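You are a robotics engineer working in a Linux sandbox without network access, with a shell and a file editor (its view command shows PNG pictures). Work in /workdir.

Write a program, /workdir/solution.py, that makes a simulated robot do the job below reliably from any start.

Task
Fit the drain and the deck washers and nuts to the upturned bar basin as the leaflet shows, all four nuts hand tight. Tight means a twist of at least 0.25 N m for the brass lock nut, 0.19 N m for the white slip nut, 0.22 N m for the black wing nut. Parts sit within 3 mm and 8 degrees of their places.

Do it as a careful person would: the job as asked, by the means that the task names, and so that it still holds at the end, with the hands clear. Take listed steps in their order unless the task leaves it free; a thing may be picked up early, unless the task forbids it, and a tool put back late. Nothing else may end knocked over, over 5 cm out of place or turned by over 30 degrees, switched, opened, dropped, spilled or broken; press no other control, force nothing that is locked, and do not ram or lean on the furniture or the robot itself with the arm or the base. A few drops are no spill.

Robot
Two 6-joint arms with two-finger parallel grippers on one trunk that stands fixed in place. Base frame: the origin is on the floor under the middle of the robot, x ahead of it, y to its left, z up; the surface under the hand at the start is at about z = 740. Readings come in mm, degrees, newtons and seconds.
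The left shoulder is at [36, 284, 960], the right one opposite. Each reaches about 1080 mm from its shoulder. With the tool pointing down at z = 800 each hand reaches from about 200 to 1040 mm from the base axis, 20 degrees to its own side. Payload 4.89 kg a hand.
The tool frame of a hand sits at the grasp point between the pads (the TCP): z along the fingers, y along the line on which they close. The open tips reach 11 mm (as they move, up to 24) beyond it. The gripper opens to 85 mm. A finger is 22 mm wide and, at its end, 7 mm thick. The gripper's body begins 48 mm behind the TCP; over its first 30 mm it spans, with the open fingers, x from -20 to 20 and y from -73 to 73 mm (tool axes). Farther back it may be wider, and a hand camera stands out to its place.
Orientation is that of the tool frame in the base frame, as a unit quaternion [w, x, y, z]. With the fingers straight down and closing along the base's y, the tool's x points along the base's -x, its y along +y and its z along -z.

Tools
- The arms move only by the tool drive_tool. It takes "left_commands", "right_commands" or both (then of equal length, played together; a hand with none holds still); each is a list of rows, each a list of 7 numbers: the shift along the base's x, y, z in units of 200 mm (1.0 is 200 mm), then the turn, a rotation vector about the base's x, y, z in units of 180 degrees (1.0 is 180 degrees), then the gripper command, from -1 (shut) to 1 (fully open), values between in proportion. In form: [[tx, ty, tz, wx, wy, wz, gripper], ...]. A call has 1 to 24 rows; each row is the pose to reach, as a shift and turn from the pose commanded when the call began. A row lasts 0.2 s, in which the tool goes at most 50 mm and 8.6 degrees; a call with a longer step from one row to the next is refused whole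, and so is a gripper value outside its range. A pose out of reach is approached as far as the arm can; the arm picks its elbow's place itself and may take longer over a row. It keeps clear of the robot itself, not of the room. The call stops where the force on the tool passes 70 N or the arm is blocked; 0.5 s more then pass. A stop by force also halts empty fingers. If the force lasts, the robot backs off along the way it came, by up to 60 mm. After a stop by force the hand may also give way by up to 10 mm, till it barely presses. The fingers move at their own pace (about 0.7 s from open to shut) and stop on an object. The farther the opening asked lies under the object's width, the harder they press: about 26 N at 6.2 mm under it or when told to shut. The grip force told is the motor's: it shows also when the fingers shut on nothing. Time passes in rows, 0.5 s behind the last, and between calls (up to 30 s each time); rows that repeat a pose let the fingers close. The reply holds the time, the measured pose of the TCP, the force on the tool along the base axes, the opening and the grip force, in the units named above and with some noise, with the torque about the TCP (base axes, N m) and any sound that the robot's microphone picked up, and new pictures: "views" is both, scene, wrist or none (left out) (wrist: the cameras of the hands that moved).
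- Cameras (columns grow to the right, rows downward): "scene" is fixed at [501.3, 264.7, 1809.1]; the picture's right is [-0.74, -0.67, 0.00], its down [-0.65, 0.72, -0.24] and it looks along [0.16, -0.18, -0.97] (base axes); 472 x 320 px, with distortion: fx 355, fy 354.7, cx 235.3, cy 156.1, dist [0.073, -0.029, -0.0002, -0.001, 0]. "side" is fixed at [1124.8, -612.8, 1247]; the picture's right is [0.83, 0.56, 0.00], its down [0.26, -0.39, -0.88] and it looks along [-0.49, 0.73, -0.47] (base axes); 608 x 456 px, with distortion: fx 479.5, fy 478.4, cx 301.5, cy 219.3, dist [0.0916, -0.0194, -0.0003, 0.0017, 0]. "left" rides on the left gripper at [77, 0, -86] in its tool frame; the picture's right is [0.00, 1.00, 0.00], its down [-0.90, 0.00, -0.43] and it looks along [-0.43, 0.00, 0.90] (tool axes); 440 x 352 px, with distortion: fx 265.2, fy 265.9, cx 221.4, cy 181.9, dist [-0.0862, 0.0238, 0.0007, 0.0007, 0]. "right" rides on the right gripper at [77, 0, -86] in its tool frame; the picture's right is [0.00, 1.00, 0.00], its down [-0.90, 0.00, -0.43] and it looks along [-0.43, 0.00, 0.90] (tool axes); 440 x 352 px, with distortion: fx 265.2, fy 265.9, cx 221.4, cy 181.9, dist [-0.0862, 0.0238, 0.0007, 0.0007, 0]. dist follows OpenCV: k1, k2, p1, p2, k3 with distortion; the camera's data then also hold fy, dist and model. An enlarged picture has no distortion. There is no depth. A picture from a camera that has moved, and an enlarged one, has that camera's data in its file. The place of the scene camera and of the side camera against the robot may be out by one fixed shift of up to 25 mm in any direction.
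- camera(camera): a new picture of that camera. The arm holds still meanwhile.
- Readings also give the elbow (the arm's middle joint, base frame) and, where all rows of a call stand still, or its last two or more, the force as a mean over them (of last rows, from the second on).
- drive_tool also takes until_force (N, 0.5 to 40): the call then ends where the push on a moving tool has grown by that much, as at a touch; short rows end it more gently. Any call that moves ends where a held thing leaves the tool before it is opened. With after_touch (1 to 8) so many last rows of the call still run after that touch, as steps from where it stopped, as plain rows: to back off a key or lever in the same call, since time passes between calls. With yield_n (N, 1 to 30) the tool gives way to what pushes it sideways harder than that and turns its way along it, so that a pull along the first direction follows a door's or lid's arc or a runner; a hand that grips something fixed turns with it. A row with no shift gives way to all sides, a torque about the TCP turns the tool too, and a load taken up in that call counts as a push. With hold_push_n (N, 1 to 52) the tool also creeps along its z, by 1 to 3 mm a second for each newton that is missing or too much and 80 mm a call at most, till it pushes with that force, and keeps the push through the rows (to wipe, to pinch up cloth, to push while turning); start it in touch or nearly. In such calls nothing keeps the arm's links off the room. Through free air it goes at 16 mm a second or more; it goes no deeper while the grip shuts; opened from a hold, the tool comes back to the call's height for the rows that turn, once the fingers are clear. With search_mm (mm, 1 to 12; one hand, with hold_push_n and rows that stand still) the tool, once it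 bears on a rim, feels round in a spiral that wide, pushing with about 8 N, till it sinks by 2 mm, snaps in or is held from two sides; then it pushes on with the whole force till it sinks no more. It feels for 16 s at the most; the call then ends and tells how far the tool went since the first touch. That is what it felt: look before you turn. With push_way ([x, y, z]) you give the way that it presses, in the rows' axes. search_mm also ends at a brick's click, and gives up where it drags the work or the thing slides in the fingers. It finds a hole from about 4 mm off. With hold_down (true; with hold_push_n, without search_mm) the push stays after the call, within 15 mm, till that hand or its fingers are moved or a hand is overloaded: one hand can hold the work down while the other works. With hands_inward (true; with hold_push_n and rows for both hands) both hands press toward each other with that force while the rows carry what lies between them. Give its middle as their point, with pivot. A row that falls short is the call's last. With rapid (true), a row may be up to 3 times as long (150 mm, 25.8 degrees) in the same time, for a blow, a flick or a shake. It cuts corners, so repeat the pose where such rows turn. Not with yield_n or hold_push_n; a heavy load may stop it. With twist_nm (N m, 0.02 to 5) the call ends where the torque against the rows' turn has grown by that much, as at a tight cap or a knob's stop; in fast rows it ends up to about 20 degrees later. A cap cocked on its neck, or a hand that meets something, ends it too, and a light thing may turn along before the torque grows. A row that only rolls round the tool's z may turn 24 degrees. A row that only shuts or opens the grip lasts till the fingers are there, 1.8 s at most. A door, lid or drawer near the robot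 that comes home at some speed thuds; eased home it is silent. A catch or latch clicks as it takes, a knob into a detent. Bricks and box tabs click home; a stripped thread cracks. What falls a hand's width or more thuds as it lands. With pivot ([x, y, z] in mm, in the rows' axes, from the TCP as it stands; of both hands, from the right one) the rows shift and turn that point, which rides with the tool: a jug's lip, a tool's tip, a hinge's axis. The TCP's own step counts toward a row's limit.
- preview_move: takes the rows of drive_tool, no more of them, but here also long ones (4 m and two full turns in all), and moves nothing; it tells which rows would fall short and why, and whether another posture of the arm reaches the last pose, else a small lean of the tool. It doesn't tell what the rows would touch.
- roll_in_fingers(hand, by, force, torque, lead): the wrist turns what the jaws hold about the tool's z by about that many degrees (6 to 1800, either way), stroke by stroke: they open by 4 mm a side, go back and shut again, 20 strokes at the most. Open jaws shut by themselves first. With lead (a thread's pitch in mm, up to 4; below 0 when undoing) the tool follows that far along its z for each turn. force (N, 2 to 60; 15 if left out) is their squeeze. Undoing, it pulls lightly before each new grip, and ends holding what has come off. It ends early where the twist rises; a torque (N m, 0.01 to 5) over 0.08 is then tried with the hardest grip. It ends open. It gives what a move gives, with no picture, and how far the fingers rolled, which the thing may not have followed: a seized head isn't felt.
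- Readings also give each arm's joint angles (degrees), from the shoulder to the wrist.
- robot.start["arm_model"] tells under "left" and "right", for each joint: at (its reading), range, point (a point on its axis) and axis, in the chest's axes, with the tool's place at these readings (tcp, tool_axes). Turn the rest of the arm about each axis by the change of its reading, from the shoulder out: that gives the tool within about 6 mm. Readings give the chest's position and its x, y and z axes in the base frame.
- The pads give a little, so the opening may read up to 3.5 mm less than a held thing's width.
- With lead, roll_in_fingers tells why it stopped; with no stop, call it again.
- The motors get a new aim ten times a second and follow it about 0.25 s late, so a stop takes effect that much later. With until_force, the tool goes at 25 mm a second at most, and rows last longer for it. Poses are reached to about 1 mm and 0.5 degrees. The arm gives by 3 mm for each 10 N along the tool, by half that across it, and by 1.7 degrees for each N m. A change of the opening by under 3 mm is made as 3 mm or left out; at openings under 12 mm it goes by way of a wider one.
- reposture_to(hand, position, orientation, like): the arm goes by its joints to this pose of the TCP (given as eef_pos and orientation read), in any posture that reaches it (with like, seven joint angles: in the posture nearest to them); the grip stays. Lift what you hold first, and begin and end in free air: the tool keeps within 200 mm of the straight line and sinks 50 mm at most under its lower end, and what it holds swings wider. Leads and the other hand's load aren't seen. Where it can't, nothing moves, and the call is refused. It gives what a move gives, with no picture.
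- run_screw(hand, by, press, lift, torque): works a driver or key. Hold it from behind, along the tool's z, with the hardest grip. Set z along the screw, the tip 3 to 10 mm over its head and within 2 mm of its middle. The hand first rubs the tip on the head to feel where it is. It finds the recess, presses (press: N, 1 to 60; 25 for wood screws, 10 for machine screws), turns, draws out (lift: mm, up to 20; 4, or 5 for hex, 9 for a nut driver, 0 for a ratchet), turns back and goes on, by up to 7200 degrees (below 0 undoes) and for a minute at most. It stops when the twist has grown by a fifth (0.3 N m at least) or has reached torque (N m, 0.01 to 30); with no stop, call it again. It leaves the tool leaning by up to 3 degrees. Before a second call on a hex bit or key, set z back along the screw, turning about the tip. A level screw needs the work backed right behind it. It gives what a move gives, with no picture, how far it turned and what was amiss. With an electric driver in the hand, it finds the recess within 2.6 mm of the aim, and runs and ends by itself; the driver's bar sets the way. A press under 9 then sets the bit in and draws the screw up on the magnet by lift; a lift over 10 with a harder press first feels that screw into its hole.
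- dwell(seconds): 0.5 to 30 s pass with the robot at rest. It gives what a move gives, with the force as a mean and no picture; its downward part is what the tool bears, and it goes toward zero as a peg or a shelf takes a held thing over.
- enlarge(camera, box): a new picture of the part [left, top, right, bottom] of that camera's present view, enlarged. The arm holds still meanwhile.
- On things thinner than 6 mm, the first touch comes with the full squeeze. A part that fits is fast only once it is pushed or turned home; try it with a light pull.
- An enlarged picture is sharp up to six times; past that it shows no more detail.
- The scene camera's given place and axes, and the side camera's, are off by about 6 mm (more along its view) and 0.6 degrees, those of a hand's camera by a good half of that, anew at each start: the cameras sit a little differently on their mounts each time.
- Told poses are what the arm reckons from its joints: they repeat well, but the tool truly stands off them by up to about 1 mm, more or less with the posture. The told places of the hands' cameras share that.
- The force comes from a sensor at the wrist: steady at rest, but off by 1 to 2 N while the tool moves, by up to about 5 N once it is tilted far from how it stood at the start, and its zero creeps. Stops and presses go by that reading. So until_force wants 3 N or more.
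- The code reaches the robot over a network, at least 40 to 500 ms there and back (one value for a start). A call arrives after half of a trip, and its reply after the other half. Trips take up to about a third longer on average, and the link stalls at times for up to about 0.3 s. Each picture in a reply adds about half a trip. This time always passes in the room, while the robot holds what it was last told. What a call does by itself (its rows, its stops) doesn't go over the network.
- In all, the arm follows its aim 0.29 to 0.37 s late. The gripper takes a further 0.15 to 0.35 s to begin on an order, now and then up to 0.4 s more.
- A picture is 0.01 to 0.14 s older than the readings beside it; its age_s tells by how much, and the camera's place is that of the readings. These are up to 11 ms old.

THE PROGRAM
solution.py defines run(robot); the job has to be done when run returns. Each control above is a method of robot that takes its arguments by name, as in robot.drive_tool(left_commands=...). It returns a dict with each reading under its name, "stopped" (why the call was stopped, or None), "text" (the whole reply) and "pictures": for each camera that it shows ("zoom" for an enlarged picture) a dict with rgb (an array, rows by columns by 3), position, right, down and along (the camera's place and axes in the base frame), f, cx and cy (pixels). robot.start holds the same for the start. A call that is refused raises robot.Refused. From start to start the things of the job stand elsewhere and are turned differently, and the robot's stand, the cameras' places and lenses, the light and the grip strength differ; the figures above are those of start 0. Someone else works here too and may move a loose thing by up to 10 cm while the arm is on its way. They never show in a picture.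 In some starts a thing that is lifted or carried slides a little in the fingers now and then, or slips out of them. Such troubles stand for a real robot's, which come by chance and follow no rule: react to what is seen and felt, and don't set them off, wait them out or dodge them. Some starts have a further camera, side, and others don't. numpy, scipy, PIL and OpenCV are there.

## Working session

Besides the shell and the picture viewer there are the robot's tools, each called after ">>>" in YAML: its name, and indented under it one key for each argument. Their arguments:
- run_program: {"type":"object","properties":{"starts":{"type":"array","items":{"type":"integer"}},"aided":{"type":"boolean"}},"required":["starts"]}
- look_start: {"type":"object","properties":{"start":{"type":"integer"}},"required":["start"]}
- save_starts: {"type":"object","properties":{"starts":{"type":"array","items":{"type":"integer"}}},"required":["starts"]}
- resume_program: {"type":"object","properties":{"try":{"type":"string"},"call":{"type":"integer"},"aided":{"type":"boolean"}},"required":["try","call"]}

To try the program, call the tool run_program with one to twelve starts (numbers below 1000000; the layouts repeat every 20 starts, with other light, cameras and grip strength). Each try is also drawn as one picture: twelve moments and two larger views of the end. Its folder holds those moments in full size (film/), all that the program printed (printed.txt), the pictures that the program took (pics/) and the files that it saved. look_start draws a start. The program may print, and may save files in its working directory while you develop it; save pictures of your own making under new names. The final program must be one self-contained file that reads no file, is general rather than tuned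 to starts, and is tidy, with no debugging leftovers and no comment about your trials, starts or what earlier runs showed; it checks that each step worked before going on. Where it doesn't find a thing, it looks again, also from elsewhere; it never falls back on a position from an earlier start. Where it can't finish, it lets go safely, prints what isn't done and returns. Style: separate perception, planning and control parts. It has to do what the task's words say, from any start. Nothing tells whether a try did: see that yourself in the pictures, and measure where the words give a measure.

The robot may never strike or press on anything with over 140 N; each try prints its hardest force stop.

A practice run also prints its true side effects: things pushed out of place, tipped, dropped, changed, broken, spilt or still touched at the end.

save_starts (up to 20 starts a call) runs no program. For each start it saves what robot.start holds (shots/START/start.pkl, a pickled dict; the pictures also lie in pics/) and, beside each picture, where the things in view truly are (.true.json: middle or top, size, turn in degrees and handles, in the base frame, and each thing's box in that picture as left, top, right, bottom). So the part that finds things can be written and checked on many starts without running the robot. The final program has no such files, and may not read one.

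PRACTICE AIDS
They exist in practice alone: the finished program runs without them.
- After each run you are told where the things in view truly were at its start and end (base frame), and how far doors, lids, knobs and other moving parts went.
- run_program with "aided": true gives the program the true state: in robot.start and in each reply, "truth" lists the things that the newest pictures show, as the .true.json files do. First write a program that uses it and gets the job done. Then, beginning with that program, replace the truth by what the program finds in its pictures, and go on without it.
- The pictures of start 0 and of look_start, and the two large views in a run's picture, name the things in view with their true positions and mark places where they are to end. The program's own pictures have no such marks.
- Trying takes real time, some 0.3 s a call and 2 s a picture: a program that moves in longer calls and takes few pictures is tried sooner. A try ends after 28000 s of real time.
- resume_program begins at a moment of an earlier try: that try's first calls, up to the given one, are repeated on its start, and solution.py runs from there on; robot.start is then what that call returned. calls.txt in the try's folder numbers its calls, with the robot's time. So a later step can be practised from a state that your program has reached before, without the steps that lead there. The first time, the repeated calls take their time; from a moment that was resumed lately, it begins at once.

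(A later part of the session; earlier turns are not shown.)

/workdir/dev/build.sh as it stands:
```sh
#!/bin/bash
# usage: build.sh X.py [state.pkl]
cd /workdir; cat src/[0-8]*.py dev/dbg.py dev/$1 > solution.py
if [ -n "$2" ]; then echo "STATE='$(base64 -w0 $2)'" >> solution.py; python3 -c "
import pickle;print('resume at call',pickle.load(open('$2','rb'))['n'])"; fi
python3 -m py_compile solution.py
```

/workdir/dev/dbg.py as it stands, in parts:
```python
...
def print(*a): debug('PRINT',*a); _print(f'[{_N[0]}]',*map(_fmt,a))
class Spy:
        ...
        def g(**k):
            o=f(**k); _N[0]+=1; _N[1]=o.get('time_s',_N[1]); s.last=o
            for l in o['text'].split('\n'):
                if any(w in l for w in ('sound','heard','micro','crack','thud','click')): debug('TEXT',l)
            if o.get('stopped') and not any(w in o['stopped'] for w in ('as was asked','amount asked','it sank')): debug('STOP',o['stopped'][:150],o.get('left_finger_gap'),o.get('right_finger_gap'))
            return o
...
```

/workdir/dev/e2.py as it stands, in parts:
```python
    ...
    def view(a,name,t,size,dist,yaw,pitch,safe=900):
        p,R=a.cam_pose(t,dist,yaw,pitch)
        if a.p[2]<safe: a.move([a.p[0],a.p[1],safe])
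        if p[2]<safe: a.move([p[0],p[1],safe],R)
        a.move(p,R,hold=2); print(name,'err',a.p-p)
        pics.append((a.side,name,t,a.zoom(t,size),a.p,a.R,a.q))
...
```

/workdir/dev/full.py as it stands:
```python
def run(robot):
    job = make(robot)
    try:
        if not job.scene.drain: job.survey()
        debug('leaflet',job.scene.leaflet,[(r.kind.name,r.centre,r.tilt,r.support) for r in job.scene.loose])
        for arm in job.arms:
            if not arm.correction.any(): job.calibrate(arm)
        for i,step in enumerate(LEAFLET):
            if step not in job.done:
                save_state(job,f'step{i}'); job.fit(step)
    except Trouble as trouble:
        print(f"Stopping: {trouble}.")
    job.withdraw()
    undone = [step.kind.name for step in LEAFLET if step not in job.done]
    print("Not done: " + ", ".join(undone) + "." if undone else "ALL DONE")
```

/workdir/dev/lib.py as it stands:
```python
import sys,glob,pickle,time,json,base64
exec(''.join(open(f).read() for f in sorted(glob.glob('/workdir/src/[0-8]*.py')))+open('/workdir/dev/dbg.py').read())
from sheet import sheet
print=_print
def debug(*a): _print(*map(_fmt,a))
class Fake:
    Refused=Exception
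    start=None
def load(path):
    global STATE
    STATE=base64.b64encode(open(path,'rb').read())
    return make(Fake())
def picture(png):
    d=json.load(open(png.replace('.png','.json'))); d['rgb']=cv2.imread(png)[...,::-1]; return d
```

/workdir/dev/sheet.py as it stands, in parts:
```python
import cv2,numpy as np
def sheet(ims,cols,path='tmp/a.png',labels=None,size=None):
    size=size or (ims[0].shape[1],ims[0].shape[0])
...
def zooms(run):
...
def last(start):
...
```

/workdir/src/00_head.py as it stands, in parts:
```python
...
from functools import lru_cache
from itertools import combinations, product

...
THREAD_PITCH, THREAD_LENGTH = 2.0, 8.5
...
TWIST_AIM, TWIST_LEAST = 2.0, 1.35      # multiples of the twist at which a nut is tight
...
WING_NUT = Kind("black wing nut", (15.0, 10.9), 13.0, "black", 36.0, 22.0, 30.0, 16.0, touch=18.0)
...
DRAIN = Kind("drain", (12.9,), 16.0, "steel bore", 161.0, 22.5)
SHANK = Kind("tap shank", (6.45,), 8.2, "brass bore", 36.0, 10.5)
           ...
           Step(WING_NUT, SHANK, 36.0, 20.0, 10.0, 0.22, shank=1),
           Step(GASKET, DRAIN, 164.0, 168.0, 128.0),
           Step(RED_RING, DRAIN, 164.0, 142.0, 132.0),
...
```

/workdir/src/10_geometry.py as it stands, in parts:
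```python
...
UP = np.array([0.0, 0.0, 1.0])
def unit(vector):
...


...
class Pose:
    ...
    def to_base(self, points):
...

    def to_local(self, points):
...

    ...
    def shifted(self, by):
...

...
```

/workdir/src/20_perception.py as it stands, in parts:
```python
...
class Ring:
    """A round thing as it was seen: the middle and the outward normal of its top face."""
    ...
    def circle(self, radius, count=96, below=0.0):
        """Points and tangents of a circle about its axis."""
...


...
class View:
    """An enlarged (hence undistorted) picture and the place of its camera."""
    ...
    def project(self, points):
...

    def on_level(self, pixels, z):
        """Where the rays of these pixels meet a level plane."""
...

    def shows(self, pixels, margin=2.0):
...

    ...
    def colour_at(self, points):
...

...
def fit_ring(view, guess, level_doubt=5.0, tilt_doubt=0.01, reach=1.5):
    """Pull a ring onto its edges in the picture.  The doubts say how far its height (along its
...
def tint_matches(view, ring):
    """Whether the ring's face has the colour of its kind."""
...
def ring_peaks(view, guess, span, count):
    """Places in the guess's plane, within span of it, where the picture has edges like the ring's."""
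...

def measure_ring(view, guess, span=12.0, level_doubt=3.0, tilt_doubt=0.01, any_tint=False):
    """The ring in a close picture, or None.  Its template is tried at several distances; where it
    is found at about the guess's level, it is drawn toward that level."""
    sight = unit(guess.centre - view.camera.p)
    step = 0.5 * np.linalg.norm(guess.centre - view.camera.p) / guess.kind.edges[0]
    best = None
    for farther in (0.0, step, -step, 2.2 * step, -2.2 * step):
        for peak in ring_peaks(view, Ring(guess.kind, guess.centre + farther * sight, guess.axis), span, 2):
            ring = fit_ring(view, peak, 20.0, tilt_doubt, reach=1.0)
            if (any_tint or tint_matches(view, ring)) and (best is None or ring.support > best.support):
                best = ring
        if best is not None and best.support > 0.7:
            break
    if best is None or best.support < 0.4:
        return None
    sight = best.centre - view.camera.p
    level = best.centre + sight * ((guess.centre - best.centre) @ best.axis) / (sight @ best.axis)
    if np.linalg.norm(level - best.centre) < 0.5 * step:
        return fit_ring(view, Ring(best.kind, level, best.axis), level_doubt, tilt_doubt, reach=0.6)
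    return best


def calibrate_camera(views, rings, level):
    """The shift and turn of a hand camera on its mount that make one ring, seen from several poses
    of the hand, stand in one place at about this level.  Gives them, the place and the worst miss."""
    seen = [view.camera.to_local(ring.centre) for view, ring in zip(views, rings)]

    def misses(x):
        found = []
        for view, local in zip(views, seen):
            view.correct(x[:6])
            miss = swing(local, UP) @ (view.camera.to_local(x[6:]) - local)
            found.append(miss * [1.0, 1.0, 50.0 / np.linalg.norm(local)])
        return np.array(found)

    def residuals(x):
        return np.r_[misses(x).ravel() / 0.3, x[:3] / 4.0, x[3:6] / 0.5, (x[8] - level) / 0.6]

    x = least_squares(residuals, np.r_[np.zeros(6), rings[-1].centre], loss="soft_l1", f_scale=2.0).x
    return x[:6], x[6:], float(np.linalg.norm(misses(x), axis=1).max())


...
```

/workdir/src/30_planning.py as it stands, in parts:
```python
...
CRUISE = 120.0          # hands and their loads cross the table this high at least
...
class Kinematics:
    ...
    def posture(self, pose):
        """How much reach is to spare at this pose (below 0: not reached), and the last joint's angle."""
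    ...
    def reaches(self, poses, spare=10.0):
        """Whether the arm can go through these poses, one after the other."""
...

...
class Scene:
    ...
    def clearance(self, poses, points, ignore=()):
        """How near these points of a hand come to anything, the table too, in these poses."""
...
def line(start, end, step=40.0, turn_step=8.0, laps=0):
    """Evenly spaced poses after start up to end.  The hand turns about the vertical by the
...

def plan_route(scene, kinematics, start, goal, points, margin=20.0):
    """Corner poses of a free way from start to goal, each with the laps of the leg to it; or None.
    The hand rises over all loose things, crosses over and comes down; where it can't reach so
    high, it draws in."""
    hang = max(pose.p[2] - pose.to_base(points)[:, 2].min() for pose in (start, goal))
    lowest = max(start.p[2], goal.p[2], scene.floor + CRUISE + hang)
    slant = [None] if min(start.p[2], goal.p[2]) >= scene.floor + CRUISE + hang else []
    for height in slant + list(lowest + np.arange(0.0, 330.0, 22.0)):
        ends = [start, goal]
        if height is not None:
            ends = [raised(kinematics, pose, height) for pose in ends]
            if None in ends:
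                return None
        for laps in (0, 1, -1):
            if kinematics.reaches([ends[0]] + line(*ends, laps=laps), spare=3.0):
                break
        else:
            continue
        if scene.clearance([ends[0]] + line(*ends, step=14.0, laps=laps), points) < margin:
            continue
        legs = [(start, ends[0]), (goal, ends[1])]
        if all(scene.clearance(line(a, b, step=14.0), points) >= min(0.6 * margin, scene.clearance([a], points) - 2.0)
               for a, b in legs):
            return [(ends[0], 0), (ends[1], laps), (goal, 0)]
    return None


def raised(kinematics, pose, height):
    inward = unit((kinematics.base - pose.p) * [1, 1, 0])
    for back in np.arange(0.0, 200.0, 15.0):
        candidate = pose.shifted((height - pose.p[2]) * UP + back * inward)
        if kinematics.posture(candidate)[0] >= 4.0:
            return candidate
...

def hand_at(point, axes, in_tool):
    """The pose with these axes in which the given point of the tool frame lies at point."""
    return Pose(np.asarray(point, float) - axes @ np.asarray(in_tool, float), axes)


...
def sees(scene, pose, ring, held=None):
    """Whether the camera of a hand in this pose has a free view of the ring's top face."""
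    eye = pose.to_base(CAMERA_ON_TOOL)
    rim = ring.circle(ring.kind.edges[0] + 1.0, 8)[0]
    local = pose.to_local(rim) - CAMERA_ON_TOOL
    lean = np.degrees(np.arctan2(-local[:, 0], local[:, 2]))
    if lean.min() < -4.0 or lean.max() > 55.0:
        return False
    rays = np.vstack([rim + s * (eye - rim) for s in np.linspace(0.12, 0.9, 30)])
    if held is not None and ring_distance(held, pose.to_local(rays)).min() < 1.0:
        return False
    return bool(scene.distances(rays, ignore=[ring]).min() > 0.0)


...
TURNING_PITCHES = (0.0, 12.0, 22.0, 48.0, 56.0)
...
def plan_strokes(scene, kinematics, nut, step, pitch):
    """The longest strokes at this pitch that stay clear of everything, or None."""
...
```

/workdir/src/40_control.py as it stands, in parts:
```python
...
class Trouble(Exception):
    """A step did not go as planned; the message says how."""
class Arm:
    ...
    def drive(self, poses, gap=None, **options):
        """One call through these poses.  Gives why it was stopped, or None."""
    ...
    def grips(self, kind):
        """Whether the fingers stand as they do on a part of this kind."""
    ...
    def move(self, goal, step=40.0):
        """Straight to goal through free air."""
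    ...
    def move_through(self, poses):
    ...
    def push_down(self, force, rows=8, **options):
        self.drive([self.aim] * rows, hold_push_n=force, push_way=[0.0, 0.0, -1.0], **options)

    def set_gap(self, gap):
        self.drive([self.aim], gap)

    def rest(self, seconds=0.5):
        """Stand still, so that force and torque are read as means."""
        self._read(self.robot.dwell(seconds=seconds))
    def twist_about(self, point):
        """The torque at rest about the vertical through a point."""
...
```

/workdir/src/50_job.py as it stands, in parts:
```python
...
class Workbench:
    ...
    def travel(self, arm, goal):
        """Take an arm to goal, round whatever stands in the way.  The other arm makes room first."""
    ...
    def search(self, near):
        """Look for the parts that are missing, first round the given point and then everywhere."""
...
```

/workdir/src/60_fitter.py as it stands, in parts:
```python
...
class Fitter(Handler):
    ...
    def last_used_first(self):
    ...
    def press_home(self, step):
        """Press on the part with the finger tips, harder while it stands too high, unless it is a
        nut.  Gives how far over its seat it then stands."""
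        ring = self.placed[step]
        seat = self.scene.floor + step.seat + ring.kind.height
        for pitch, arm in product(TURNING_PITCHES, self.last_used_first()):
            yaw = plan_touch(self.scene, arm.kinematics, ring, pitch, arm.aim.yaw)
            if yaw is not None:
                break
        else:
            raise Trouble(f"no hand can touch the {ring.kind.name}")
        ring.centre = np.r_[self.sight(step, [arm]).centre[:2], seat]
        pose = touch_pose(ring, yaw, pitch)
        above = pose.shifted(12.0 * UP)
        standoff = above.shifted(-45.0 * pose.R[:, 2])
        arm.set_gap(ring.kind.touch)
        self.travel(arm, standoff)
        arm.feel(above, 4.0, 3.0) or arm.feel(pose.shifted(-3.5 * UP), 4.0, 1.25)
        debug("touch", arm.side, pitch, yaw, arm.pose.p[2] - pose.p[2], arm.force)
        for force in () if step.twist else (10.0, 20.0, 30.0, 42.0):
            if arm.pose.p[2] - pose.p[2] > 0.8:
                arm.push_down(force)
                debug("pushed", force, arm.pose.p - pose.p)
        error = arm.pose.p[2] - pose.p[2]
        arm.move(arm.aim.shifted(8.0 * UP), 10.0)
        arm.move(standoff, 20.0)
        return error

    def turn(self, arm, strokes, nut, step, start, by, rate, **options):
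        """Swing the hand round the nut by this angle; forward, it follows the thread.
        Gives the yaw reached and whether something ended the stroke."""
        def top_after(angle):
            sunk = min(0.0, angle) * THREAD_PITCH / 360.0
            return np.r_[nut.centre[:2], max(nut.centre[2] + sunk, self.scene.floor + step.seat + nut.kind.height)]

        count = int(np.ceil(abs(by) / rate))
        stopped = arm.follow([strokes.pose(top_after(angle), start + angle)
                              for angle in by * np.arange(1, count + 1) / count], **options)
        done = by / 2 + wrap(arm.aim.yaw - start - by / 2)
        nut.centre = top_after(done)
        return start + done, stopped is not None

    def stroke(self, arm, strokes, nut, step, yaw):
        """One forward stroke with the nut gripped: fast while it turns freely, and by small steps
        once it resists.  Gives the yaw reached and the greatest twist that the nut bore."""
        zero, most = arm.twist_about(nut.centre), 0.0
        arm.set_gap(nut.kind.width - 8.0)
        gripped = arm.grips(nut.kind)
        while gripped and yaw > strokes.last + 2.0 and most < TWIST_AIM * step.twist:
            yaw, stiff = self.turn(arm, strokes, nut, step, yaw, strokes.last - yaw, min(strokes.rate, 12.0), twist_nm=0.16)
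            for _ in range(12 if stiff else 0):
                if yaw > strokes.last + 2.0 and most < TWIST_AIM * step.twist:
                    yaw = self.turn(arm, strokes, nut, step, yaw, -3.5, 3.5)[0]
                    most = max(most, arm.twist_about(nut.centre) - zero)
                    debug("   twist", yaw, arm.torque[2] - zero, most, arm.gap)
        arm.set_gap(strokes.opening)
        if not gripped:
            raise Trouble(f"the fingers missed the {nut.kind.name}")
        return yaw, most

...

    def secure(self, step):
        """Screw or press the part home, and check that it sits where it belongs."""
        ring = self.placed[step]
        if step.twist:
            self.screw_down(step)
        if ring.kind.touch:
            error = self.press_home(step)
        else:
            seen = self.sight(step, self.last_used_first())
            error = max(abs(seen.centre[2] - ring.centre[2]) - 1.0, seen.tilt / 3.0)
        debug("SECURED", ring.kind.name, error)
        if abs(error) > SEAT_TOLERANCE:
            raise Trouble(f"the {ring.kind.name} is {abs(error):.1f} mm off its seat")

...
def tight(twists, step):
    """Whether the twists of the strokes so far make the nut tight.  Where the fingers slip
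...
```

```bash
cd /workdir && cat > dev/ed.py <<'E'
def sub(path,a,b,n=1):
    path='/workdir/src/'+{'h':'00_head','g':'10_geometry','v':'20_perception','p':'30_planning','c':'40_control','j':'50_job','f':'60_fitter','r':'90_run'}[path]+'.py'
    s=open(path).read(); assert a in s,(path,a); open(path,'w').write(s.replace(a,b,n))
def between(path,a,b,new):
    path='/workdir/src/'+{'h':'00_head','g':'10_geometry','v':'20_perception','p':'30_planning','c':'40_control','j':'50_job','f':'60_fitter','r':'90_run'}[path]+'.py'
    s=open(path).read(); i=s.index(a); j=s.index(b,i) if b else len(s); open(path,'w').write(s[:i]+new+s[j:])
E
cd dev && python3 - <<'E'
from ed import *
between('p','def plan_route','def hand_at(','''def plan_route(scene, kinematics, start, goal, points, margin=20.0):
    """Corner poses of a free way from start to goal, each with the laps of the leg to it; or None.
    The hand rises over all loose things, crosses over and comes down; where it can't reach so
    far at that height, it draws in."""
    hang = max(pose.p[2] - pose.to_base(points)[:, 2].min() for pose in (start, goal))
    cruise = scene.floor + CRUISE + hang
    heights = max(start.p[2], goal.p[2], cruise) + np.arange(0.0, 330.0, 22.0)
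    crossings = ([raised(kinematics, pose, height, spare) for pose in (start, goal)]
                 for spare, height in product((4.0, 60.0, 130.0, 220.0), heights))
    for ends in chain([[start, goal]] if min(start.p[2], goal.p[2]) >= cruise else [], crossings):
        if None in ends:
            continue
        laps = next((n for n in (0, 1, -1) if kinematics.reaches([ends[0]] + line(*ends, laps=n), spare=3.0)), None)
        if laps is None or scene.clearance([ends[0]] + line(*ends, step=14.0, laps=laps), points) < margin:
            continue
        if all(scene.clearance(line(a, b, step=14.0), points) >= min(0.6 * margin, scene.clearance([a], points) - 2.0)
               for a, b in zip((start, goal), ends)):
            return [(ends[0], 0), (ends[1], laps), (goal, 0)]
    return None


def raised(kinematics, pose, height, spare):
    """The pose brought to this height, and drawn in until the arm has this much reach to spare."""
    inward = unit((kinematics.base - pose.p) * [1, 1, 0])
    for back in np.arange(0.0, 360.0, 15.0):
        candidate = pose.shifted((height - pose.p[2]) * UP + back * inward)
        if kinematics.posture(candidate)[0] >= spare:
            return candidate
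    return None


''')
sub('h','import combinations, product','import chain, combinations, product')
sub('p','pose.to_local(rays)).min() < 1.0','pose.to_local(rays)).min() < 4.5')
sub('h','164.0, 168.0, 128.0','164.0, 172.0, 128.0')
between('v','def measure_ring','def calibrate_camera','''def measure_ring(view, guess, span=12.0, level_doubt=3.0, tilt_doubt=0.01, any_tint=False):
    """The ring in a close picture, or None.  Unless its level is sure, its template is tried at
    several distances; where it is found at about the guess's level, it is drawn toward that level."""
    sure = level_doubt < 1.0
    sight = unit(guess.centre - view.camera.p)
    step = 0.5 * np.linalg.norm(guess.centre - view.camera.p) / guess.kind.edges[0]
    best = None
    for farther in (0.0,) if sure else (0.0, step, -step, 2.2 * step, -2.2 * step):
        for peak in ring_peaks(view, Ring(guess.kind, guess.centre + farther * sight, guess.axis), span, 2):
            ring = fit_ring(view, peak, level_doubt if sure else 20.0, tilt_doubt, reach=1.0)
            if (any_tint or tint_matches(view, ring)) and (best is None or ring.support > best.support):
                best = ring
        if best is not None and best.support > 0.7:
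            break
    if best is None or best.support < 0.4:
        return None
    sight = best.centre - view.camera.p
    level = best.centre + sight * ((guess.centre - best.centre) @ best.axis) / (sight @ best.axis)
    if np.linalg.norm(level - best.centre) < 0.5 * step:
        return fit_ring(view, Ring(best.kind, level, best.axis), level_doubt, tilt_doubt, reach=0.6)
    return best


''')
sub('c','''        self.drive([self.aim] * rows, hold_push_n=force, push_way=[0.0, 0.0, -1.0], **options)
''','''        self.drive([self.aim] * rows, hold_push_n=force, push_way=[0.0, 0.0, -1.0], **options)

    def ease_off(self, height):
        """Rise from what the hand presses on.  The commanded pose is known again once it is free."""
        self.drive(line(self.aim, self.aim.shifted(height * UP), 10.0))
        self.aim = self.pose
''')
sub('f','''        arm.move(arm.aim.shifted(8.0 * UP), 10.0)
''','''        arm.ease_off(20.0)
''')
between('f','    def stroke(','    def secure(','''    def free_twists(self, arm, strokes, nut, step, yaw):
        """What the wrist reads along a stroke with the fingers open: the yaws, and a twist for each."""
        yaws = np.linspace(strokes.last, strokes.first, 7 if strokes.pitch else 3)
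        twists = []
        for goal in yaws:
            yaw = self.swing(arm, strokes, nut, yaw, goal)
            twists.append(arm.twist_about(nut.centre))
        debug("free", list(twists))
        return yaws, np.array(twists)

    def swing(self, arm, strokes, nut, start, end):
        """Take the open hand round the nut to another yaw."""
        count = int(np.ceil(abs(end - start) / strokes.rate))
        if abs(end - start) > 1.0:
            arm.move_through([strokes.pose(nut.centre, yaw) for yaw in np.linspace(start, end, count + 1)[1:]])
        return end

    def stroke(self, arm, strokes, nut, step, yaw, free, careful):
        """One forward stroke with the nut gripped: fast while it turns freely, and by small steps
        once it resists.  Gives the yaw reached and the greatest twist that the nut bore."""
        creep = arm.twist_about(nut.centre) - np.interp(yaw, *free)
        arm.set_gap(nut.kind.width - 8.0)
        gripped, most, stiff = arm.grips(nut.kind), 0.0, careful
        while gripped and yaw > strokes.last + 2.0 and most < TWIST_AIM * step.twist:
            if stiff:
                yaw = self.turn(arm, strokes, nut, step, yaw, -3.5, 3.5)[0]
                twist = arm.twist_about(nut.centre) - np.interp(yaw, *free) - creep
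                most = max(most, twist)
                debug("   twist", yaw, twist, most, arm.gap)
            else:
                drift = free[1][free[0] < yaw].max() - np.interp(yaw, *free)
                yaw, stiff = self.turn(arm, strokes, nut, step, yaw, strokes.last - yaw, min(strokes.rate, 12.0),
                                       twist_nm=0.18 + max(0.0, drift))
        arm.set_gap(strokes.opening)
        if not gripped:
            raise Trouble(f"the fingers missed the {nut.kind.name}")
        if most:
            debug("   after", arm.twist_about(nut.centre) - np.interp(yaw, *free) - creep, creep)
        return yaw, most

    def screw_down(self, step):
        """Turn the nut, stroke by stroke, until it bears well over the twist at which it is tight."""
        nut = self.placed[step]
        for pitch, arm in product(TURNING_PITCHES, self.last_used_first()):
            strokes = plan_strokes(self.scene, arm.kinematics, nut, step, pitch)
            if strokes:
                break
        else:
            raise Trouble(f"no hand can turn the {nut.kind.name}")
        seen = self.sight(step, [arm])
        nut.centre = np.r_[seen.centre[:2], seen.centre[2] if seen.kind is nut.kind else nut.centre[2]]
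        start = strokes.first - ((strokes.first - seen.wings) % 180.0 if nut.kind is WING_NUT else 0.0)
        debug("screw", arm.side, strokes.pitch, strokes.first, strokes.last, start, nut.centre)
        yaw = (strokes.first + strokes.last) / 2
        pose = strokes.pose(nut.centre, yaw)
        arm.set_gap(strokes.opening)
        self.travel(arm, pose.shifted(-45.0 * pose.R[:, 2]))
        arm.creep(pose)
        twists, turns = [0.0], 0.0
        try:
            free = self.free_twists(arm, strokes, nut, step, yaw)
            yaw = strokes.first
            while turns < 9.0 and not tight(twists, step):
                self.swing(arm, strokes, nut, yaw, start)
                yaw, twist = self.stroke(arm, strokes, nut, step, start, free, turns > 6.0)
                twists.append(twist)
                turns += (start - yaw) / 360.0
                start = strokes.first
        finally:
            arm.move(arm.aim.shifted(-45.0 * arm.aim.R[:, 2]), 15.0)
        debug("twists", turns, twists, nut.centre[2] - self.scene.floor - step.seat - nut.kind.height)
        if not tight(twists, step):
            raise Trouble(f"the {nut.kind.name} did not get tight")

''')
sub('f','''        """Swing the hand round the nut by this angle; forward, it follows the thread.
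        Gives the yaw reached and whether something ended the stroke."""
        def top_after(angle):
            sunk = min(0.0, angle) * THREAD_PITCH / 360.0
''','''        """Turn the gripped nut by this angle, following its thread.  Gives the yaw reached and
        whether something ended the turn."""
        def top_after(angle):
            sunk = angle * THREAD_PITCH / 360.0
''')
sub('f','''        error = arm.pose.p[2] - pose.p[2]
''','''        error = arm.pose.p[2] - pose.p[2]
        ring.centre = ring.centre + max(0.0, error) * UP
''')
sub('f','def free_twists(self, arm, strokes, nut, step, yaw)','def free_twists(self, arm, strokes, nut, yaw)')
sub('f','self.free_twists(arm, strokes, nut, step, yaw)','self.free_twists(arm, strokes, nut, yaw)')
E
cat > summ.py <<'E'
import sys,glob,re
from sheet import last
# one line per start of a run number
for d in sorted(glob.glob(f'/workdir/runs/{sys.argv[1]}_start*'),key=lambda d:int(d.split('start')[1])):
    try: L=open(d+'/log.txt').read().split('\n')
    except FileNotFoundError: print(d,'no log'); continue
    sec=[l.split()[-1] for l in L if 'SECURED' in l]
    tw=[re.search(r'twists (\S+) .*, (\S+)\)',l).groups() for l in L if ' twists ' in l]
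    cal=[l.split()[-1] for l in L if 'calibrated' in l and 'PRINT' not in l]
    print(d.split('start')[1],'cal',*cal,'| seat',' '.join(f'{float(s):.1f}' for s in sec),'| turns/twist',' '.join(f'{float(a):.1f}/{b}' for a,b in tw),'| searches',sum('searched' in l for l in L))
E
cd .. && dev/build.sh full.py
```

```text
(no output)
```

>>> run_program:
  starts: [200,201,202,204,205,206,208,209]

```text
start 200: the program ran to its end; ended at 118 s after 71 calls; force stops 0; side effects: none; picture: runs/023_start200/film.png
truly, at the start (base frame, mm): upturned bar basin middle [651.0, 76.0, 822.0], turned 91.0 degrees; black drain gasket middle [600.0, 360.0, 754.0], turned -90.0 degrees; red friction ring middle [679.0, 364.0, 753.0], turned -90.0 degrees; white tailpiece washer middle [701.0, 281.0, 746.0], turned 177.0 degrees; chrome tailpiece middle [871.0, 110.0, 790.0], turned 54.0 degrees; steel deck washer middle [608.0, -130.0, 753.0], turned -90.0 degrees; steel deck washer middle [670.0, -132.0, 753.0], turned -86.0 degrees; brass lock nut middle [938.0, 401.0, 746.0], turned 95.0 degrees; white slip nut middle [759.0, -194.0, 748.0], turned -61.0 degrees; black wing nut middle [614.0, 460.0, 758.0], turned 126.0 degrees; black wing nut middle [848.0, -279.0, 758.0], turned -3.0 degrees
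truly, at the end (base frame, mm): upturned bar basin middle [651.0, 76.0, 822.0], turned 91.0 degrees; black drain gasket middle [600.0, 360.0, 754.0], turned -90.0 degrees; red friction ring middle [679.0, 364.0, 753.0], turned -90.0 degrees; white tailpiece washer middle [701.0, 281.0, 746.0], turned 177.0 degrees; chrome tailpiece middle [871.0, 110.0, 790.0], turned 54.0 degrees; steel deck washer middle [608.0, -130.0, 753.0], turned -90.0 degrees; steel deck washer middle [670.0, -132.0, 753.0], turned -86.0 degrees; brass lock nut middle [938.0, 401.0, 746.0], turned 95.0 degrees; white slip nut middle [759.0, -194.0, 748.0], turned -61.0 degrees; black wing nut middle [614.0, 460.0, 758.0], turned 126.0 degrees; black wing nut middle [848.0, -279.0, 758.0], turned -3.0 degrees
[70] Stopping: the basin was not found.
[71] Not done: steel deck washer, steel deck washer, black wing nut, black wing nut, black drain gasket, red friction ring, brass lock nut, white tailpiece washer, chrome tailpiece, white slip nut.

start 201: the program ran to its end; ended at 1606 s after 706 calls; force stops 0; side effects: none; picture: runs/023_start201/film.png
truly, at the start (base frame, mm): upturned bar basin middle [730.0, 91.0, 822.0], turned -94.0 degrees; black drain gasket middle [600.0, 360.0, 754.0], turned -90.0 degrees; red friction ring middle [698.0, 358.0, 753.0], turned -88.0 degrees; white tailpiece washer middle [518.0, 303.0, 746.0], turned 131.0 degrees; chrome tailpiece middle [610.0, -204.0, 790.0], turned 140.0 degrees; steel deck washer middle [608.0, -130.0, 753.0], turned -90.0 degrees; steel deck washer middle [676.0, -130.0, 753.0], turned -90.0 degrees; brass lock nut middle [779.0, 513.0, 746.0], turned 179.0 degrees; white slip nut middle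 [633.0, -337.0, 748.0], turned -139.0 degrees; black wing nut middle [620.0, 507.0, 758.0], turned 54.0 degrees; black wing nut middle [748.0, -233.0, 758.0], turned -131.0 degrees
truly, at the end (base frame, mm): upturned bar basin middle [729.0, 92.0, 822.0], turned -94.0 degrees; black drain gasket middle [772.0, 87.0, 870.0], turned -90.0 degrees; red friction ring middle [771.0, 88.0, 873.0], turned -89.0 degrees; white tailpiece washer middle [771.0, 88.0, 907.0], turned 131.0 degrees; chrome tailpiece middle [771.0, 88.0, 955.0], turned 142.0 degrees; steel deck washer middle [599.0, 27.0, 749.0], turned -71.0 degrees; steel deck washer middle [611.0, 175.0, 749.0], turned -50.0 degrees; brass lock nut middle [771.0, 88.0, 880.0], turned 165.0 degrees; white slip nut middle [771.0, 88.0, 903.0], turned -127.0 degrees; black wing nut middle [610.0, 176.0, 768.0], turned -26.0 degrees; black wing nut middle [599.0, 26.0, 768.0], turned 119.0 degrees
[442] Trying again: the brass lock nut slipped out of the left hand.
[562] Trying again: the chrome tailpiece does not show in the fingers.
[564] Trying again: the chrome tailpiece slipped out of the left hand.
[706] ALL DONE

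start 202: the program ran to its end; ended at 1912 s after 1026 calls; force stops 0; side effects: none; picture: runs/023_start202/film.png
truly, at the start (base frame, mm): upturned bar basin middle [811.0, -79.0, 822.0], turned -91.0 degrees; black drain gasket middle [650.0, 210.0, 754.0], turned -90.0 degrees; red friction ring middle [749.0, 206.0, 753.0], turned -93.0 degrees; white tailpiece washer middle [781.0, 159.0, 746.0], turned -63.0 degrees; chrome tailpiece middle [850.0, -309.0, 790.0], turned -1.0 degrees; steel deck washer middle [658.0, -280.0, 753.0], turned -90.0 degrees; steel deck washer middle [726.0, -280.0, 753.0], turned -90.0 degrees; brass lock nut middle [651.0, 392.0, 746.0], turned 81.0 degrees; white slip nut middle [650.0, -390.0, 748.0], turned -28.0 degrees; black wing nut middle [578.0, 170.0, 758.0], turned 94.0 degrees; black wing nut middle [920.0, -422.0, 758.0], turned -33.0 degrees
truly, at the end (base frame, mm): upturned bar basin middle [811.0, -79.0, 822.0], turned -91.0 degrees; black drain gasket middle [853.0, -80.0, 870.0], turned -116.0 degrees; red friction ring middle [853.0, -81.0, 873.0], turned -91.0 degrees; white tailpiece washer middle [853.0, -80.0, 907.0], turned -123.0 degrees; chrome tailpiece middle [853.0, -80.0, 955.0], turned -2.0 degrees; steel deck washer middle [687.0, -3.0, 749.0], turned -130.0 degrees; steel deck washer middle [685.0, -153.0, 749.0], turned -64.0 degrees; brass lock nut middle [853.0, -80.0, 880.0], turned -172.0 degrees; white slip nut middle [853.0, -80.0, 903.0], turned -25.0 degrees; black wing nut middle [687.0, -3.0, 768.0], turned 173.0 degrees; black wing nut middle [685.0, -153.0, 768.0], turned -47.0 degrees
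[1026] ALL DONE

start 204: the program ran to its end; ended at 1426 s after 736 calls; force stops 0; side effects: none; picture: runs/023_start204/film.png
truly, at the start (base frame, mm): upturned bar basin middle [775.0, 69.0, 822.0], turned -81.0 degrees; black drain gasket middle [645.0, 307.0, 754.0], turned -88.0 degrees; red friction ring middle [740.0, 310.0, 753.0], turned -90.0 degrees; white tailpiece washer middle [557.0, 351.0, 746.0], turned -112.0 degrees; chrome tailpiece middle [848.0, -267.0, 790.0], turned 3.0 degrees; steel deck washer middle [658.0, -180.0, 753.0], turned -90.0 degrees; steel deck washer middle [726.0, -180.0, 753.0], turned -90.0 degrees; brass lock nut middle [754.0, 443.0, 746.0], turned -142.0 degrees; white slip nut middle [775.0, -327.0, 748.0], turned 75.0 degrees; black wing nut middle [853.0, 442.0, 758.0], turned 31.0 degrees; black wing nut middle [864.0, -195.0, 758.0], turned -104.0 degrees
truly, at the end (base frame, mm): upturned bar basin middle [775.0, 68.0, 822.0], turned -81.0 degrees; black drain gasket middle [816.0, 74.0, 870.0], turned 11.0 degrees; red friction ring middle [816.0, 75.0, 873.0], turned -97.0 degrees; white tailpiece washer middle [817.0, 75.0, 907.0], turned -107.0 degrees; chrome tailpiece middle [817.0, 75.0, 955.0], turned -117.0 degrees; steel deck washer middle [640.0, 123.0, 749.0], turned -130.0 degrees; steel deck washer middle [663.0, -25.0, 749.0], turned -90.0 degrees; brass lock nut middle [816.0, 75.0, 880.0], turned -149.0 degrees; white slip nut middle [816.0, 75.0, 903.0], turned -60.0 degrees; black wing nut middle [640.0, 123.0, 768.0], turned -13.0 degrees; black wing nut middle [663.0, -25.0, 768.0], turned 169.0 degrees
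[380] Trying again: the black drain gasket slipped out of the left hand.
[461] Trying again: the brass lock nut slipped out of the left hand.
[736] ALL DONE

start 205: the program ran to its end; ended at 1397 s after 681 calls; force stops 0; side effects: none; picture: runs/023_start205/film.png
truly, at the start (base frame, mm): upturned bar basin middle [788.0, -61.0, 822.0], turned -91.0 degrees; black drain gasket middle [641.0, 215.0, 754.0], turned -89.0 degrees; red friction ring middle [736.0, 210.0, 753.0], turned -95.0 degrees; white tailpiece washer middle [562.0, 59.0, 746.0], turned -98.0 degrees; chrome tailpiece middle [560.0, -282.0, 790.0], turned -164.0 degrees; steel deck washer middle [658.0, -280.0, 753.0], turned -90.0 degrees; steel deck washer middle [729.0, -276.0, 753.0], turned -91.0 degrees; brass lock nut middle [709.0, 294.0, 746.0], turned -102.0 degrees; white slip nut middle [678.0, -513.0, 748.0], turned -92.0 degrees; black wing nut middle [900.0, 161.0, 758.0], turned -158.0 degrees; black wing nut middle [809.0, -458.0, 758.0], turned 80.0 degrees
truly, at the end (base frame, mm): upturned bar basin middle [787.0, -61.0, 822.0], turned -91.0 degrees; black drain gasket middle [831.0, -62.0, 870.0], turned -91.0 degrees; red friction ring middle [830.0, -62.0, 873.0], turned -97.0 degrees; white tailpiece washer middle [829.0, -62.0, 907.0], turned -99.0 degrees; chrome tailpiece middle [829.0, -62.0, 955.0], turned 135.0 degrees; steel deck washer middle [664.0, 17.0, 749.0], turned -50.0 degrees; steel deck washer middle [660.0, -133.0, 749.0], turned -59.0 degrees; brass lock nut middle [829.0, -62.0, 880.0], turned -128.0 degrees; white slip nut middle [829.0, -62.0, 903.0], turned -91.0 degrees; black wing nut middle [664.0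, 17.0, 768.0], turned 176.0 degrees; black wing nut middle [661.0, -133.0, 768.0], turned -12.0 degrees
[681] ALL DONE

start 206: the program ran to its end; ended at 1474 s after 689 calls; force stops 0; side effects: none; picture: runs/023_start206/film.png
truly, at the start (base frame, mm): upturned bar basin middle [673.0, -61.0, 822.0], turned -95.0 degrees; black drain gasket middle [600.0, 210.0, 754.0], turned -90.0 degrees; red friction ring middle [697.0, 211.0, 753.0], turned -92.0 degrees; white tailpiece washer middle [811.0, 371.0, 746.0], turned 70.0 degrees; chrome tailpiece middle [559.0, -367.0, 790.0], turned 172.0 degrees; steel deck washer middle [608.0, -280.0, 753.0], turned -90.0 degrees; steel deck washer middle [671.0, -284.0, 753.0], turned -92.0 degrees; brass lock nut middle [892.0, 351.0, 746.0], turned -133.0 degrees; white slip nut middle [777.0, -513.0, 748.0], turned 76.0 degrees; black wing nut middle [836.0, 154.0, 758.0], turned -79.0 degrees; black wing nut middle [812.0, -374.0, 758.0], turned 52.0 degrees
truly, at the end (base frame, mm): upturned bar basin middle [673.0, -61.0, 822.0], turned -95.0 degrees; black drain gasket middle [715.0, -65.0, 870.0], turned -84.0 degrees; red friction ring middle [715.0, -65.0, 873.0], turned -93.0 degrees; white tailpiece washer middle [715.0, -64.0, 907.0], turned 70.0 degrees; chrome tailpiece middle [715.0, -64.0, 955.0], turned 172.0 degrees; steel deck washer middle [555.0, 24.0, 749.0], turned -51.0 degrees; steel deck washer middle [541.0, -125.0, 749.0], turned -58.0 degrees; brass lock nut middle [715.0, -64.0, 880.0], turned -138.0 degrees; white slip nut middle [715.0, -64.0, 903.0], turned 78.0 degrees; black wing nut middle [555.0, 25.0, 768.0], turned -8.0 degrees; black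 wing nut middle [542.0, -125.0, 768.0], turned -51.0 degrees
[689] ALL DONE

start 208: the program ran to its end; ended at 114 s after 71 calls; force stops 0; side effects: none; picture: runs/023_start208/film.png
truly, at the start (base frame, mm): upturned bar basin middle [709.0, 157.0, 822.0], turned 93.0 degrees; black drain gasket middle [637.0, 410.0, 754.0], turned -86.0 degrees; red friction ring middle [740.0, 410.0, 753.0], turned -90.0 degrees; white tailpiece washer middle [775.0, 445.0, 746.0], turned 176.0 degrees; chrome tailpiece middle [812.0, -65.0, 790.0], turned -80.0 degrees; steel deck washer middle [658.0, -80.0, 753.0], turned -90.0 degrees; steel deck washer middle [726.0, -80.0, 753.0], turned -90.0 degrees; brass lock nut middle [877.0, 483.0, 746.0], turned -141.0 degrees; white slip nut middle [912.0, -169.0, 748.0], turned -16.0 degrees; black wing nut middle [660.0, 526.0, 758.0], turned -124.0 degrees; black wing nut middle [582.0, -177.0, 758.0], turned -128.0 degrees
truly, at the end (base frame, mm): upturned bar basin middle [709.0, 157.0, 822.0], turned 93.0 degrees; black drain gasket middle [637.0, 410.0, 754.0], turned -86.0 degrees; red friction ring middle [740.0, 410.0, 753.0], turned -90.0 degrees; white tailpiece washer middle [775.0, 445.0, 746.0], turned 176.0 degrees; chrome tailpiece middle [812.0, -65.0, 790.0], turned -80.0 degrees; steel deck washer middle [658.0, -80.0, 753.0], turned -90.0 degrees; steel deck washer middle [726.0, -80.0, 753.0], turned -90.0 degrees; brass lock nut middle [877.0, 483.0, 746.0], turned -141.0 degrees; white slip nut middle [912.0, -169.0, 748.0], turned -16.0 degrees; black wing nut middle [660.0, 526.0, 758.0], turned -124.0 degrees; black wing nut middle [582.0, -177.0, 758.0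], turned -128.0 degrees
[70] Stopping: the basin was not found.
[71] Not done: steel deck washer, steel deck washer, black wing nut, black wing nut, black drain gasket, red friction ring, brass lock nut, white tailpiece washer, chrome tailpiece, white slip nut.

start 209: the program ran to its end; ended at 1640 s after 776 calls; force stops 0; side effects: none; picture: runs/023_start209/film.png
truly, at the start (base frame, mm): upturned bar basin middle [681.0, 90.0, 822.0], turned -175.0 degrees; black drain gasket middle [600.0, 360.0, 754.0], turned -90.0 degrees; red friction ring middle [740.0, 360.0, 753.0], turned -88.0 degrees; white tailpiece washer middle [528.0, 324.0, 746.0], turned -104.0 degrees; chrome tailpiece middle [848.0, -157.0, 790.0], turned 27.0 degrees; steel deck washer middle [611.0, -127.0, 753.0], turned -88.0 degrees; steel deck washer middle [676.0, -130.0, 753.0], turned -90.0 degrees; brass lock nut middle [659.0, 534.0, 746.0], turned 88.0 degrees; white slip nut middle [805.0, -293.0, 748.0], turned -48.0 degrees; black wing nut middle [804.0, 463.0, 758.0], turned -90.0 degrees; black wing nut middle [664.0, -254.0, 758.0], turned -10.0 degrees
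truly, at the end (base frame, mm): upturned bar basin middle [680.0, 91.0, 822.0], turned -175.0 degrees; black drain gasket middle [684.0, 48.0, 870.0], turned -93.0 degrees; red friction ring middle [684.0, 49.0, 873.0], turned -92.0 degrees; white tailpiece washer middle [684.0, 49.0, 907.0], turned -104.0 degrees; chrome tailpiece middle [684.0, 49.0, 955.0], turned 27.0 degrees; steel deck washer middle [595.0, 209.0, 749.0], turned -128.0 degrees; steel deck washer middle [745.0, 222.0, 749.0], turned -131.0 degrees; brass lock nut middle [684.0, 49.0, 880.0], turned 79.0 degrees; white slip nut middle [684.0, 49.0, 903.0], turned -48.0 degrees; black wing nut middle [744.0, 221.0, 768.0], turned -62.0 degrees; black wing nut middle [595.0, 209.0, 768.0], turned -49.0 degrees
[776] ALL DONE
```

```bash
cd /workdir/dev && python3 summ.py 023; grep -h "shank\|drain" runs/023_start200/log.txt runs/023_start208/log.txt | cut -c1-200 | head -20; grep -B4 -A7 "slipped" runs/023_start20[14]/log.txt -h | grep -v STATE | cut -c1-200; grep -h "free\|after" runs/023_start20[12]/log.txt | cut -c1-100
```

```text
200 cal | seat  | turns/twist  | searches 0
201 cal 0.57 0.12 | seat -0.2 -0.3 0.2 -0.3 -0.5 0.1 -0.2 0.1 0.1 -0.1 | turns/twist 4.2/0.65 4.2/0.45 4.0/0.57 4.0/0.90 | searches 0
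202 cal 0.67 0.17 | seat 0.2 0.0 0.0 -0.2 0.7 -0.1 -0.3 0.0 0.0 -0.3 | turns/twist 4.1/0.46 4.3/0.53 5.6/0.52 4.0/0.40 | searches 0
204 cal 0.50 0.48 | seat 0.7 0.7 -0.4 0.9 -0.4 0.3 -0.4 0.2 0.1 1.1 | turns/twist 4.2/0.67 4.0/0.46 4.1/0.63 4.0/0.68 | searches 1
205 cal 0.38 0.22 | seat -0.2 -0.4 -0.3 -0.2 -1.2 0.4 -0.4 0.1 0.1 -0.5 | turns/twist 4.1/0.52 4.2/0.47 4.1/0.56 4.0/0.78 | searches 0
206 cal 0.36 0.24 | seat -1.1 -0.8 -0.3 -0.8 -0.9 -0.4 -0.7 0.1 0.2 -1.4 | turns/twist 4.2/0.48 4.3/0.55 4.0/0.57 4.0/0.53 | searches 0
208 cal | seat  | turns/twist  | searches 0
209 cal 0.34 0.26 | seat -0.6 0.3 -0.8 0.1 -1.3 -0.9 -0.8 0.1 0.1 0.1 | turns/twist 4.1/0.68 4.1/0.54 4.5/0.52 4.0/0.68 | searches 0
[4 3s] confirm ((drain, 0.99, ([606.1  76.  906.9], 1.23, 1.00)), (chrome tailpiece, 0.62, ([655.9  36.7 805.4], 0.32, 0.61)), (black drain gasket, 0.47, None))
[8 9s] confirm ((tap shank, 0.98, ([770.8 155.7 777.2], 1.91, 1.00)), (steel deck washer, 0.42, ([770.8 155.8 769.3], 14.13, 0.56)))
[15 19s] confirm ((black drain gasket, 0.83, ([596.3 361.8 760.9], 1.66, 0.71)))
[71 118s] PRINT Not done: steel deck washer, steel deck washer, black wing nut, black wing nut, black drain gasket, red friction ring, brass lock nut, white tailpiece washer, chrome tailpiece, white s
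[6 8s] confirm ((tap shank, 0.99, ([830.1 243.1 779.5], 2.21, 1.00)), (black wing nut, 0.61, None), (steel deck washer, 0.49, ([836.8 249.8 746.9], 10.71, 0.41)), (white tailpiece washer, 0.44, None))
[7 8s] confirm ((tap shank, 0.98, ([839.   91.7 780. ], 0.79, 1.00)))
[15 19s] confirm ((black drain gasket, 0.87, ([638.3 413.4 761.2], 1.65, 0.92)))
[71 114s] PRINT Not done: steel deck washer, steel deck washer, black wing nut, black wing nut, black drain gasket, red friction ring, brass lock nut, white tailpiece washer, chrome tailpiece, white s
[434 958s] hover brass lock nut left 0.00 0.00 [779.5 514.  753. ] ([779.4 513.6 753.4], 0.32, 0.96)
[440 969s] held ([-0.   0.5 -0.4], 0.03, 0.85) gap 56.80
[441 973s] TEXT heard: thud
[441 973s] STOP stopped in row 6 (left hand): the held thing left the tool; the commanded pose is now the measured one 48.30 18.40
[442 975s] PRINT Trying again: the brass lock nut slipped out of the left hand.
[446 978s] confirm ((brass lock nut, 0.81, ([782.3 514.7 753.1], 0.41, 0.94)), (chrome tailpiece, 0.78, ([755.7 514.5 850.2], 8.47, 0.67)))
[452 999s] hover brass lock nut left 0.00 0.00 [782.3 514.7 753.1] ([782.  514.5 753.7], 0.28, 0.95)
[458 1009s] held ([-0.2  0.4 -0. ], 0.13, 0.86) gap 56.80
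[461 1018s] post 0.00 134.00 [771.6  88.8 901. ] ([ 0.1 -0.   0. ], 0.79)
[462 1018s] held ([-0.1  0.   0.3], 0.05, 0.82) gap 56.30
[465 1027s] lowered 143.57 True [-0.2 -0.4 -1.1]
--
[562 1237s] held None gap 35.20
[562 1237s] PRINT Trying again: the chrome tailpiece does not show in the fingers.
[563 1239s] STOP stopped in row 1 (left hand): the held thing left the tool; the commanded pose is now the measured one 28.80 85.10
[564 1241s] PRINT Trying again: the chrome tailpiece slipped out of the left hand.
[568 1249s] confirm ((chrome tailpiece, 0.70, ([ 608.3 -200.2  839. ], 0.26, 0.97)))
[574 1264s] hover chrome tailpiece left 0.00 0.00 [ 608.3 -200.2  839. ] ([ 608.6 -200.3  840.7], 0.15, 0.98)
[580 1273s] held ([ 0.   0.6 -0.4], 0.08, 0.96) gap 37.60
[583 1281s] post 0.00 165.00 [772.   88.8 913. ] ([-0.1 -0.   0.2], 0.91)
[584 1281s] held ([-0.  0.  0.], 0.06, 0.95) gap 37.60
[587 1288s] lowered 165.88 True [-0.1  0.   0. ]
--
[372 701s] hover black drain gasket left 0.00 0.00 [645.6 308.1 756. ] ([644.8 307.9 756.2], 1.63, 0.86)
[378 710s] held ([-0.3 -0.1 -0. ], 1.55, 0.67) gap 7.60
[379 712s] TEXT heard: thud
[379 712s] STOP stopped in row 6 (left hand): the held thing left the tool; the commanded pose is now the measured one 0.00 18.40
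[380 713s] PRINT Trying again: the black drain gasket slipped out of the left hand.
[384 717s] confirm ((black drain gasket, 0.92, ([649.8 244.7 742.6], 2.52, 0.88)))
[387 720s] confirm ((chrome tailpiece, 0.54, ([704.  395.2 850.3], 0.51, 0.52)), (brass lock nut, 0.47, ([755.3 443.2 753.7], 0.37, 0.94)))
[388 720s] confirm ((chrome tailpiece, 0.45, ([624.3 142.8 817.2], 4.97, 0.41)))
[392 737s] hover black drain gasket left 80.00 0.00 [649.8 244.7 742.6] ([649.4 245.1 743.8], 1.80, 0.84)
[398 745s] held ([ 0.8  0.6 -0.2], 1.21, 0.68) gap 7.60
[401 753s] post -40.00 166.00 [816.7  75.2 901. ] ([-0.   0.3  0.2], 1.00)
--
[448 836s] SECURED red friction ring 0.32
[455 857s] hover brass lock nut left 0.00 0.00 [755.6 442.9 753. ] ([754.4 442.9 753.5], 0.39, 0.92)
[460 866s] STOP stopped in row 2 (left hand): the held thing left the tool; the commanded pose is now the measured one 46.10 18.40
[461 867s] PRINT Trying again: the brass lock nut slipped out of the left hand.
[465 871s] confirm ((brass lock nut, 0.70, ([754.4 443.9 752.8], 0.97, 0.89)), (chrome tailpiece, 0.68, ([728.7 444.3 847.5], 5.90, 0.58)))
[471 889s] hover brass lock nut left 0.00 0.00 [754.4 443.9 752.8] ([753.7 443.5 753.4], 0.33, 0.91)
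[477 897s] held ([ 0.3 -0.2 -0.3], 0.33, 0.81) gap 56.50
[480 905s] post 0.00 134.00 [816.3  75.1 901. ] ([-0.1  0.1  0.1], 1.00)
[481 905s] held ([ 0.   0.1 -0.1], 0.41, 0.76) gap 56.50
[484 912s] lowered 143.89 True [0.1 0.4 1.2]
[169 372s] free (-0.01, -0.03, -0.04)
[245 526s]    after -0.04 0.04
[292 635s] free (0.03, 0.01, 0.01)
[353 774s]    after -0.02 0.03
[478 1049s] free (-0.04, -0.03, -0.04)
[515 1140s]    after -0.00 -0.01
[636 1409s] free (-0.09, 0.19, 0.25, 0.33, 0.10, 0.02, -0.17)
[695 1576s]    after -0.12 0.11
[187 382s] free (0.01, 0.01, 0.01)
[253 510s]    after -0.01 -0.00
[300 616s] free (0.00, -0.00, -0.01)
[354 729s]    after -0.00 -0.01
[364 745s]    after -0.00 0.00
[471 994s] free (-0.01, -0.01, -0.01)
[638 1241s]    after 0.01 0.00
[776 1414s]    after -0.00 0.00
[840 1495s]    after -0.00 0.01
[939 1698s] free (-0.05, -0.13, -0.17, -0.20, -0.28, -0.22, -0.20)
[980 1790s]    after 0.05 -0.02
[1015 1884s]    after 0.10 -0.06
```

```bash
cd /workdir/dev && cat > t.py <<'E'
from lib import *
from sheet import *
ims=[];lab=[]
for s,kind,c in ((200,SHANK,[777,3,776]),(208,DRAIN,[711,115,901]),(208,DRAIN,[667,155,901])):
    for k,f in zooms(last(s)).items():
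        p=picture(f)
        if p['f']>600: continue
        v=View(p); g=Ring(kind,np.array(c,float))
        if not v.shows(v.project(g.centre)) or c[0]==711: continue
        mid=v.on_level([[220,176]],c[2])[0]
        pk=ring_peaks(v,Ring(kind,mid),280,4)
        print(s,k,[(r.centre,round(r.support,2),tint_matches(v,r)) for r in pk[:2]])
        r=pk[0]; print('    ',v.colour_at(r.circle(kind.face,48)[0]),v.colour_at(r.circle(.7*kind.edges[-1],48)[0]))
        ims.append(cv2.imread(f)); lab.append(f'{s} {k}')
sheet(ims,5,labels=lab,size=(316,253))
E
python3 t.py
```

```text
200 7 [(array([770.9, 155.7, 776. ]), 0.97, np.True_), (array([770.2, 157.8, 776. ]), 0.81, np.True_)]
     [126.4 101.   53.8] [40.7 37.2 32.2]
200 33 [(array([774.8, 158.5, 776. ]), 0.99, np.False_), (array([777.5,   4.9, 776. ]), 0.95, np.True_)]
     [219.3 183.9 109.2] [51.6 41.6 24.4]
```

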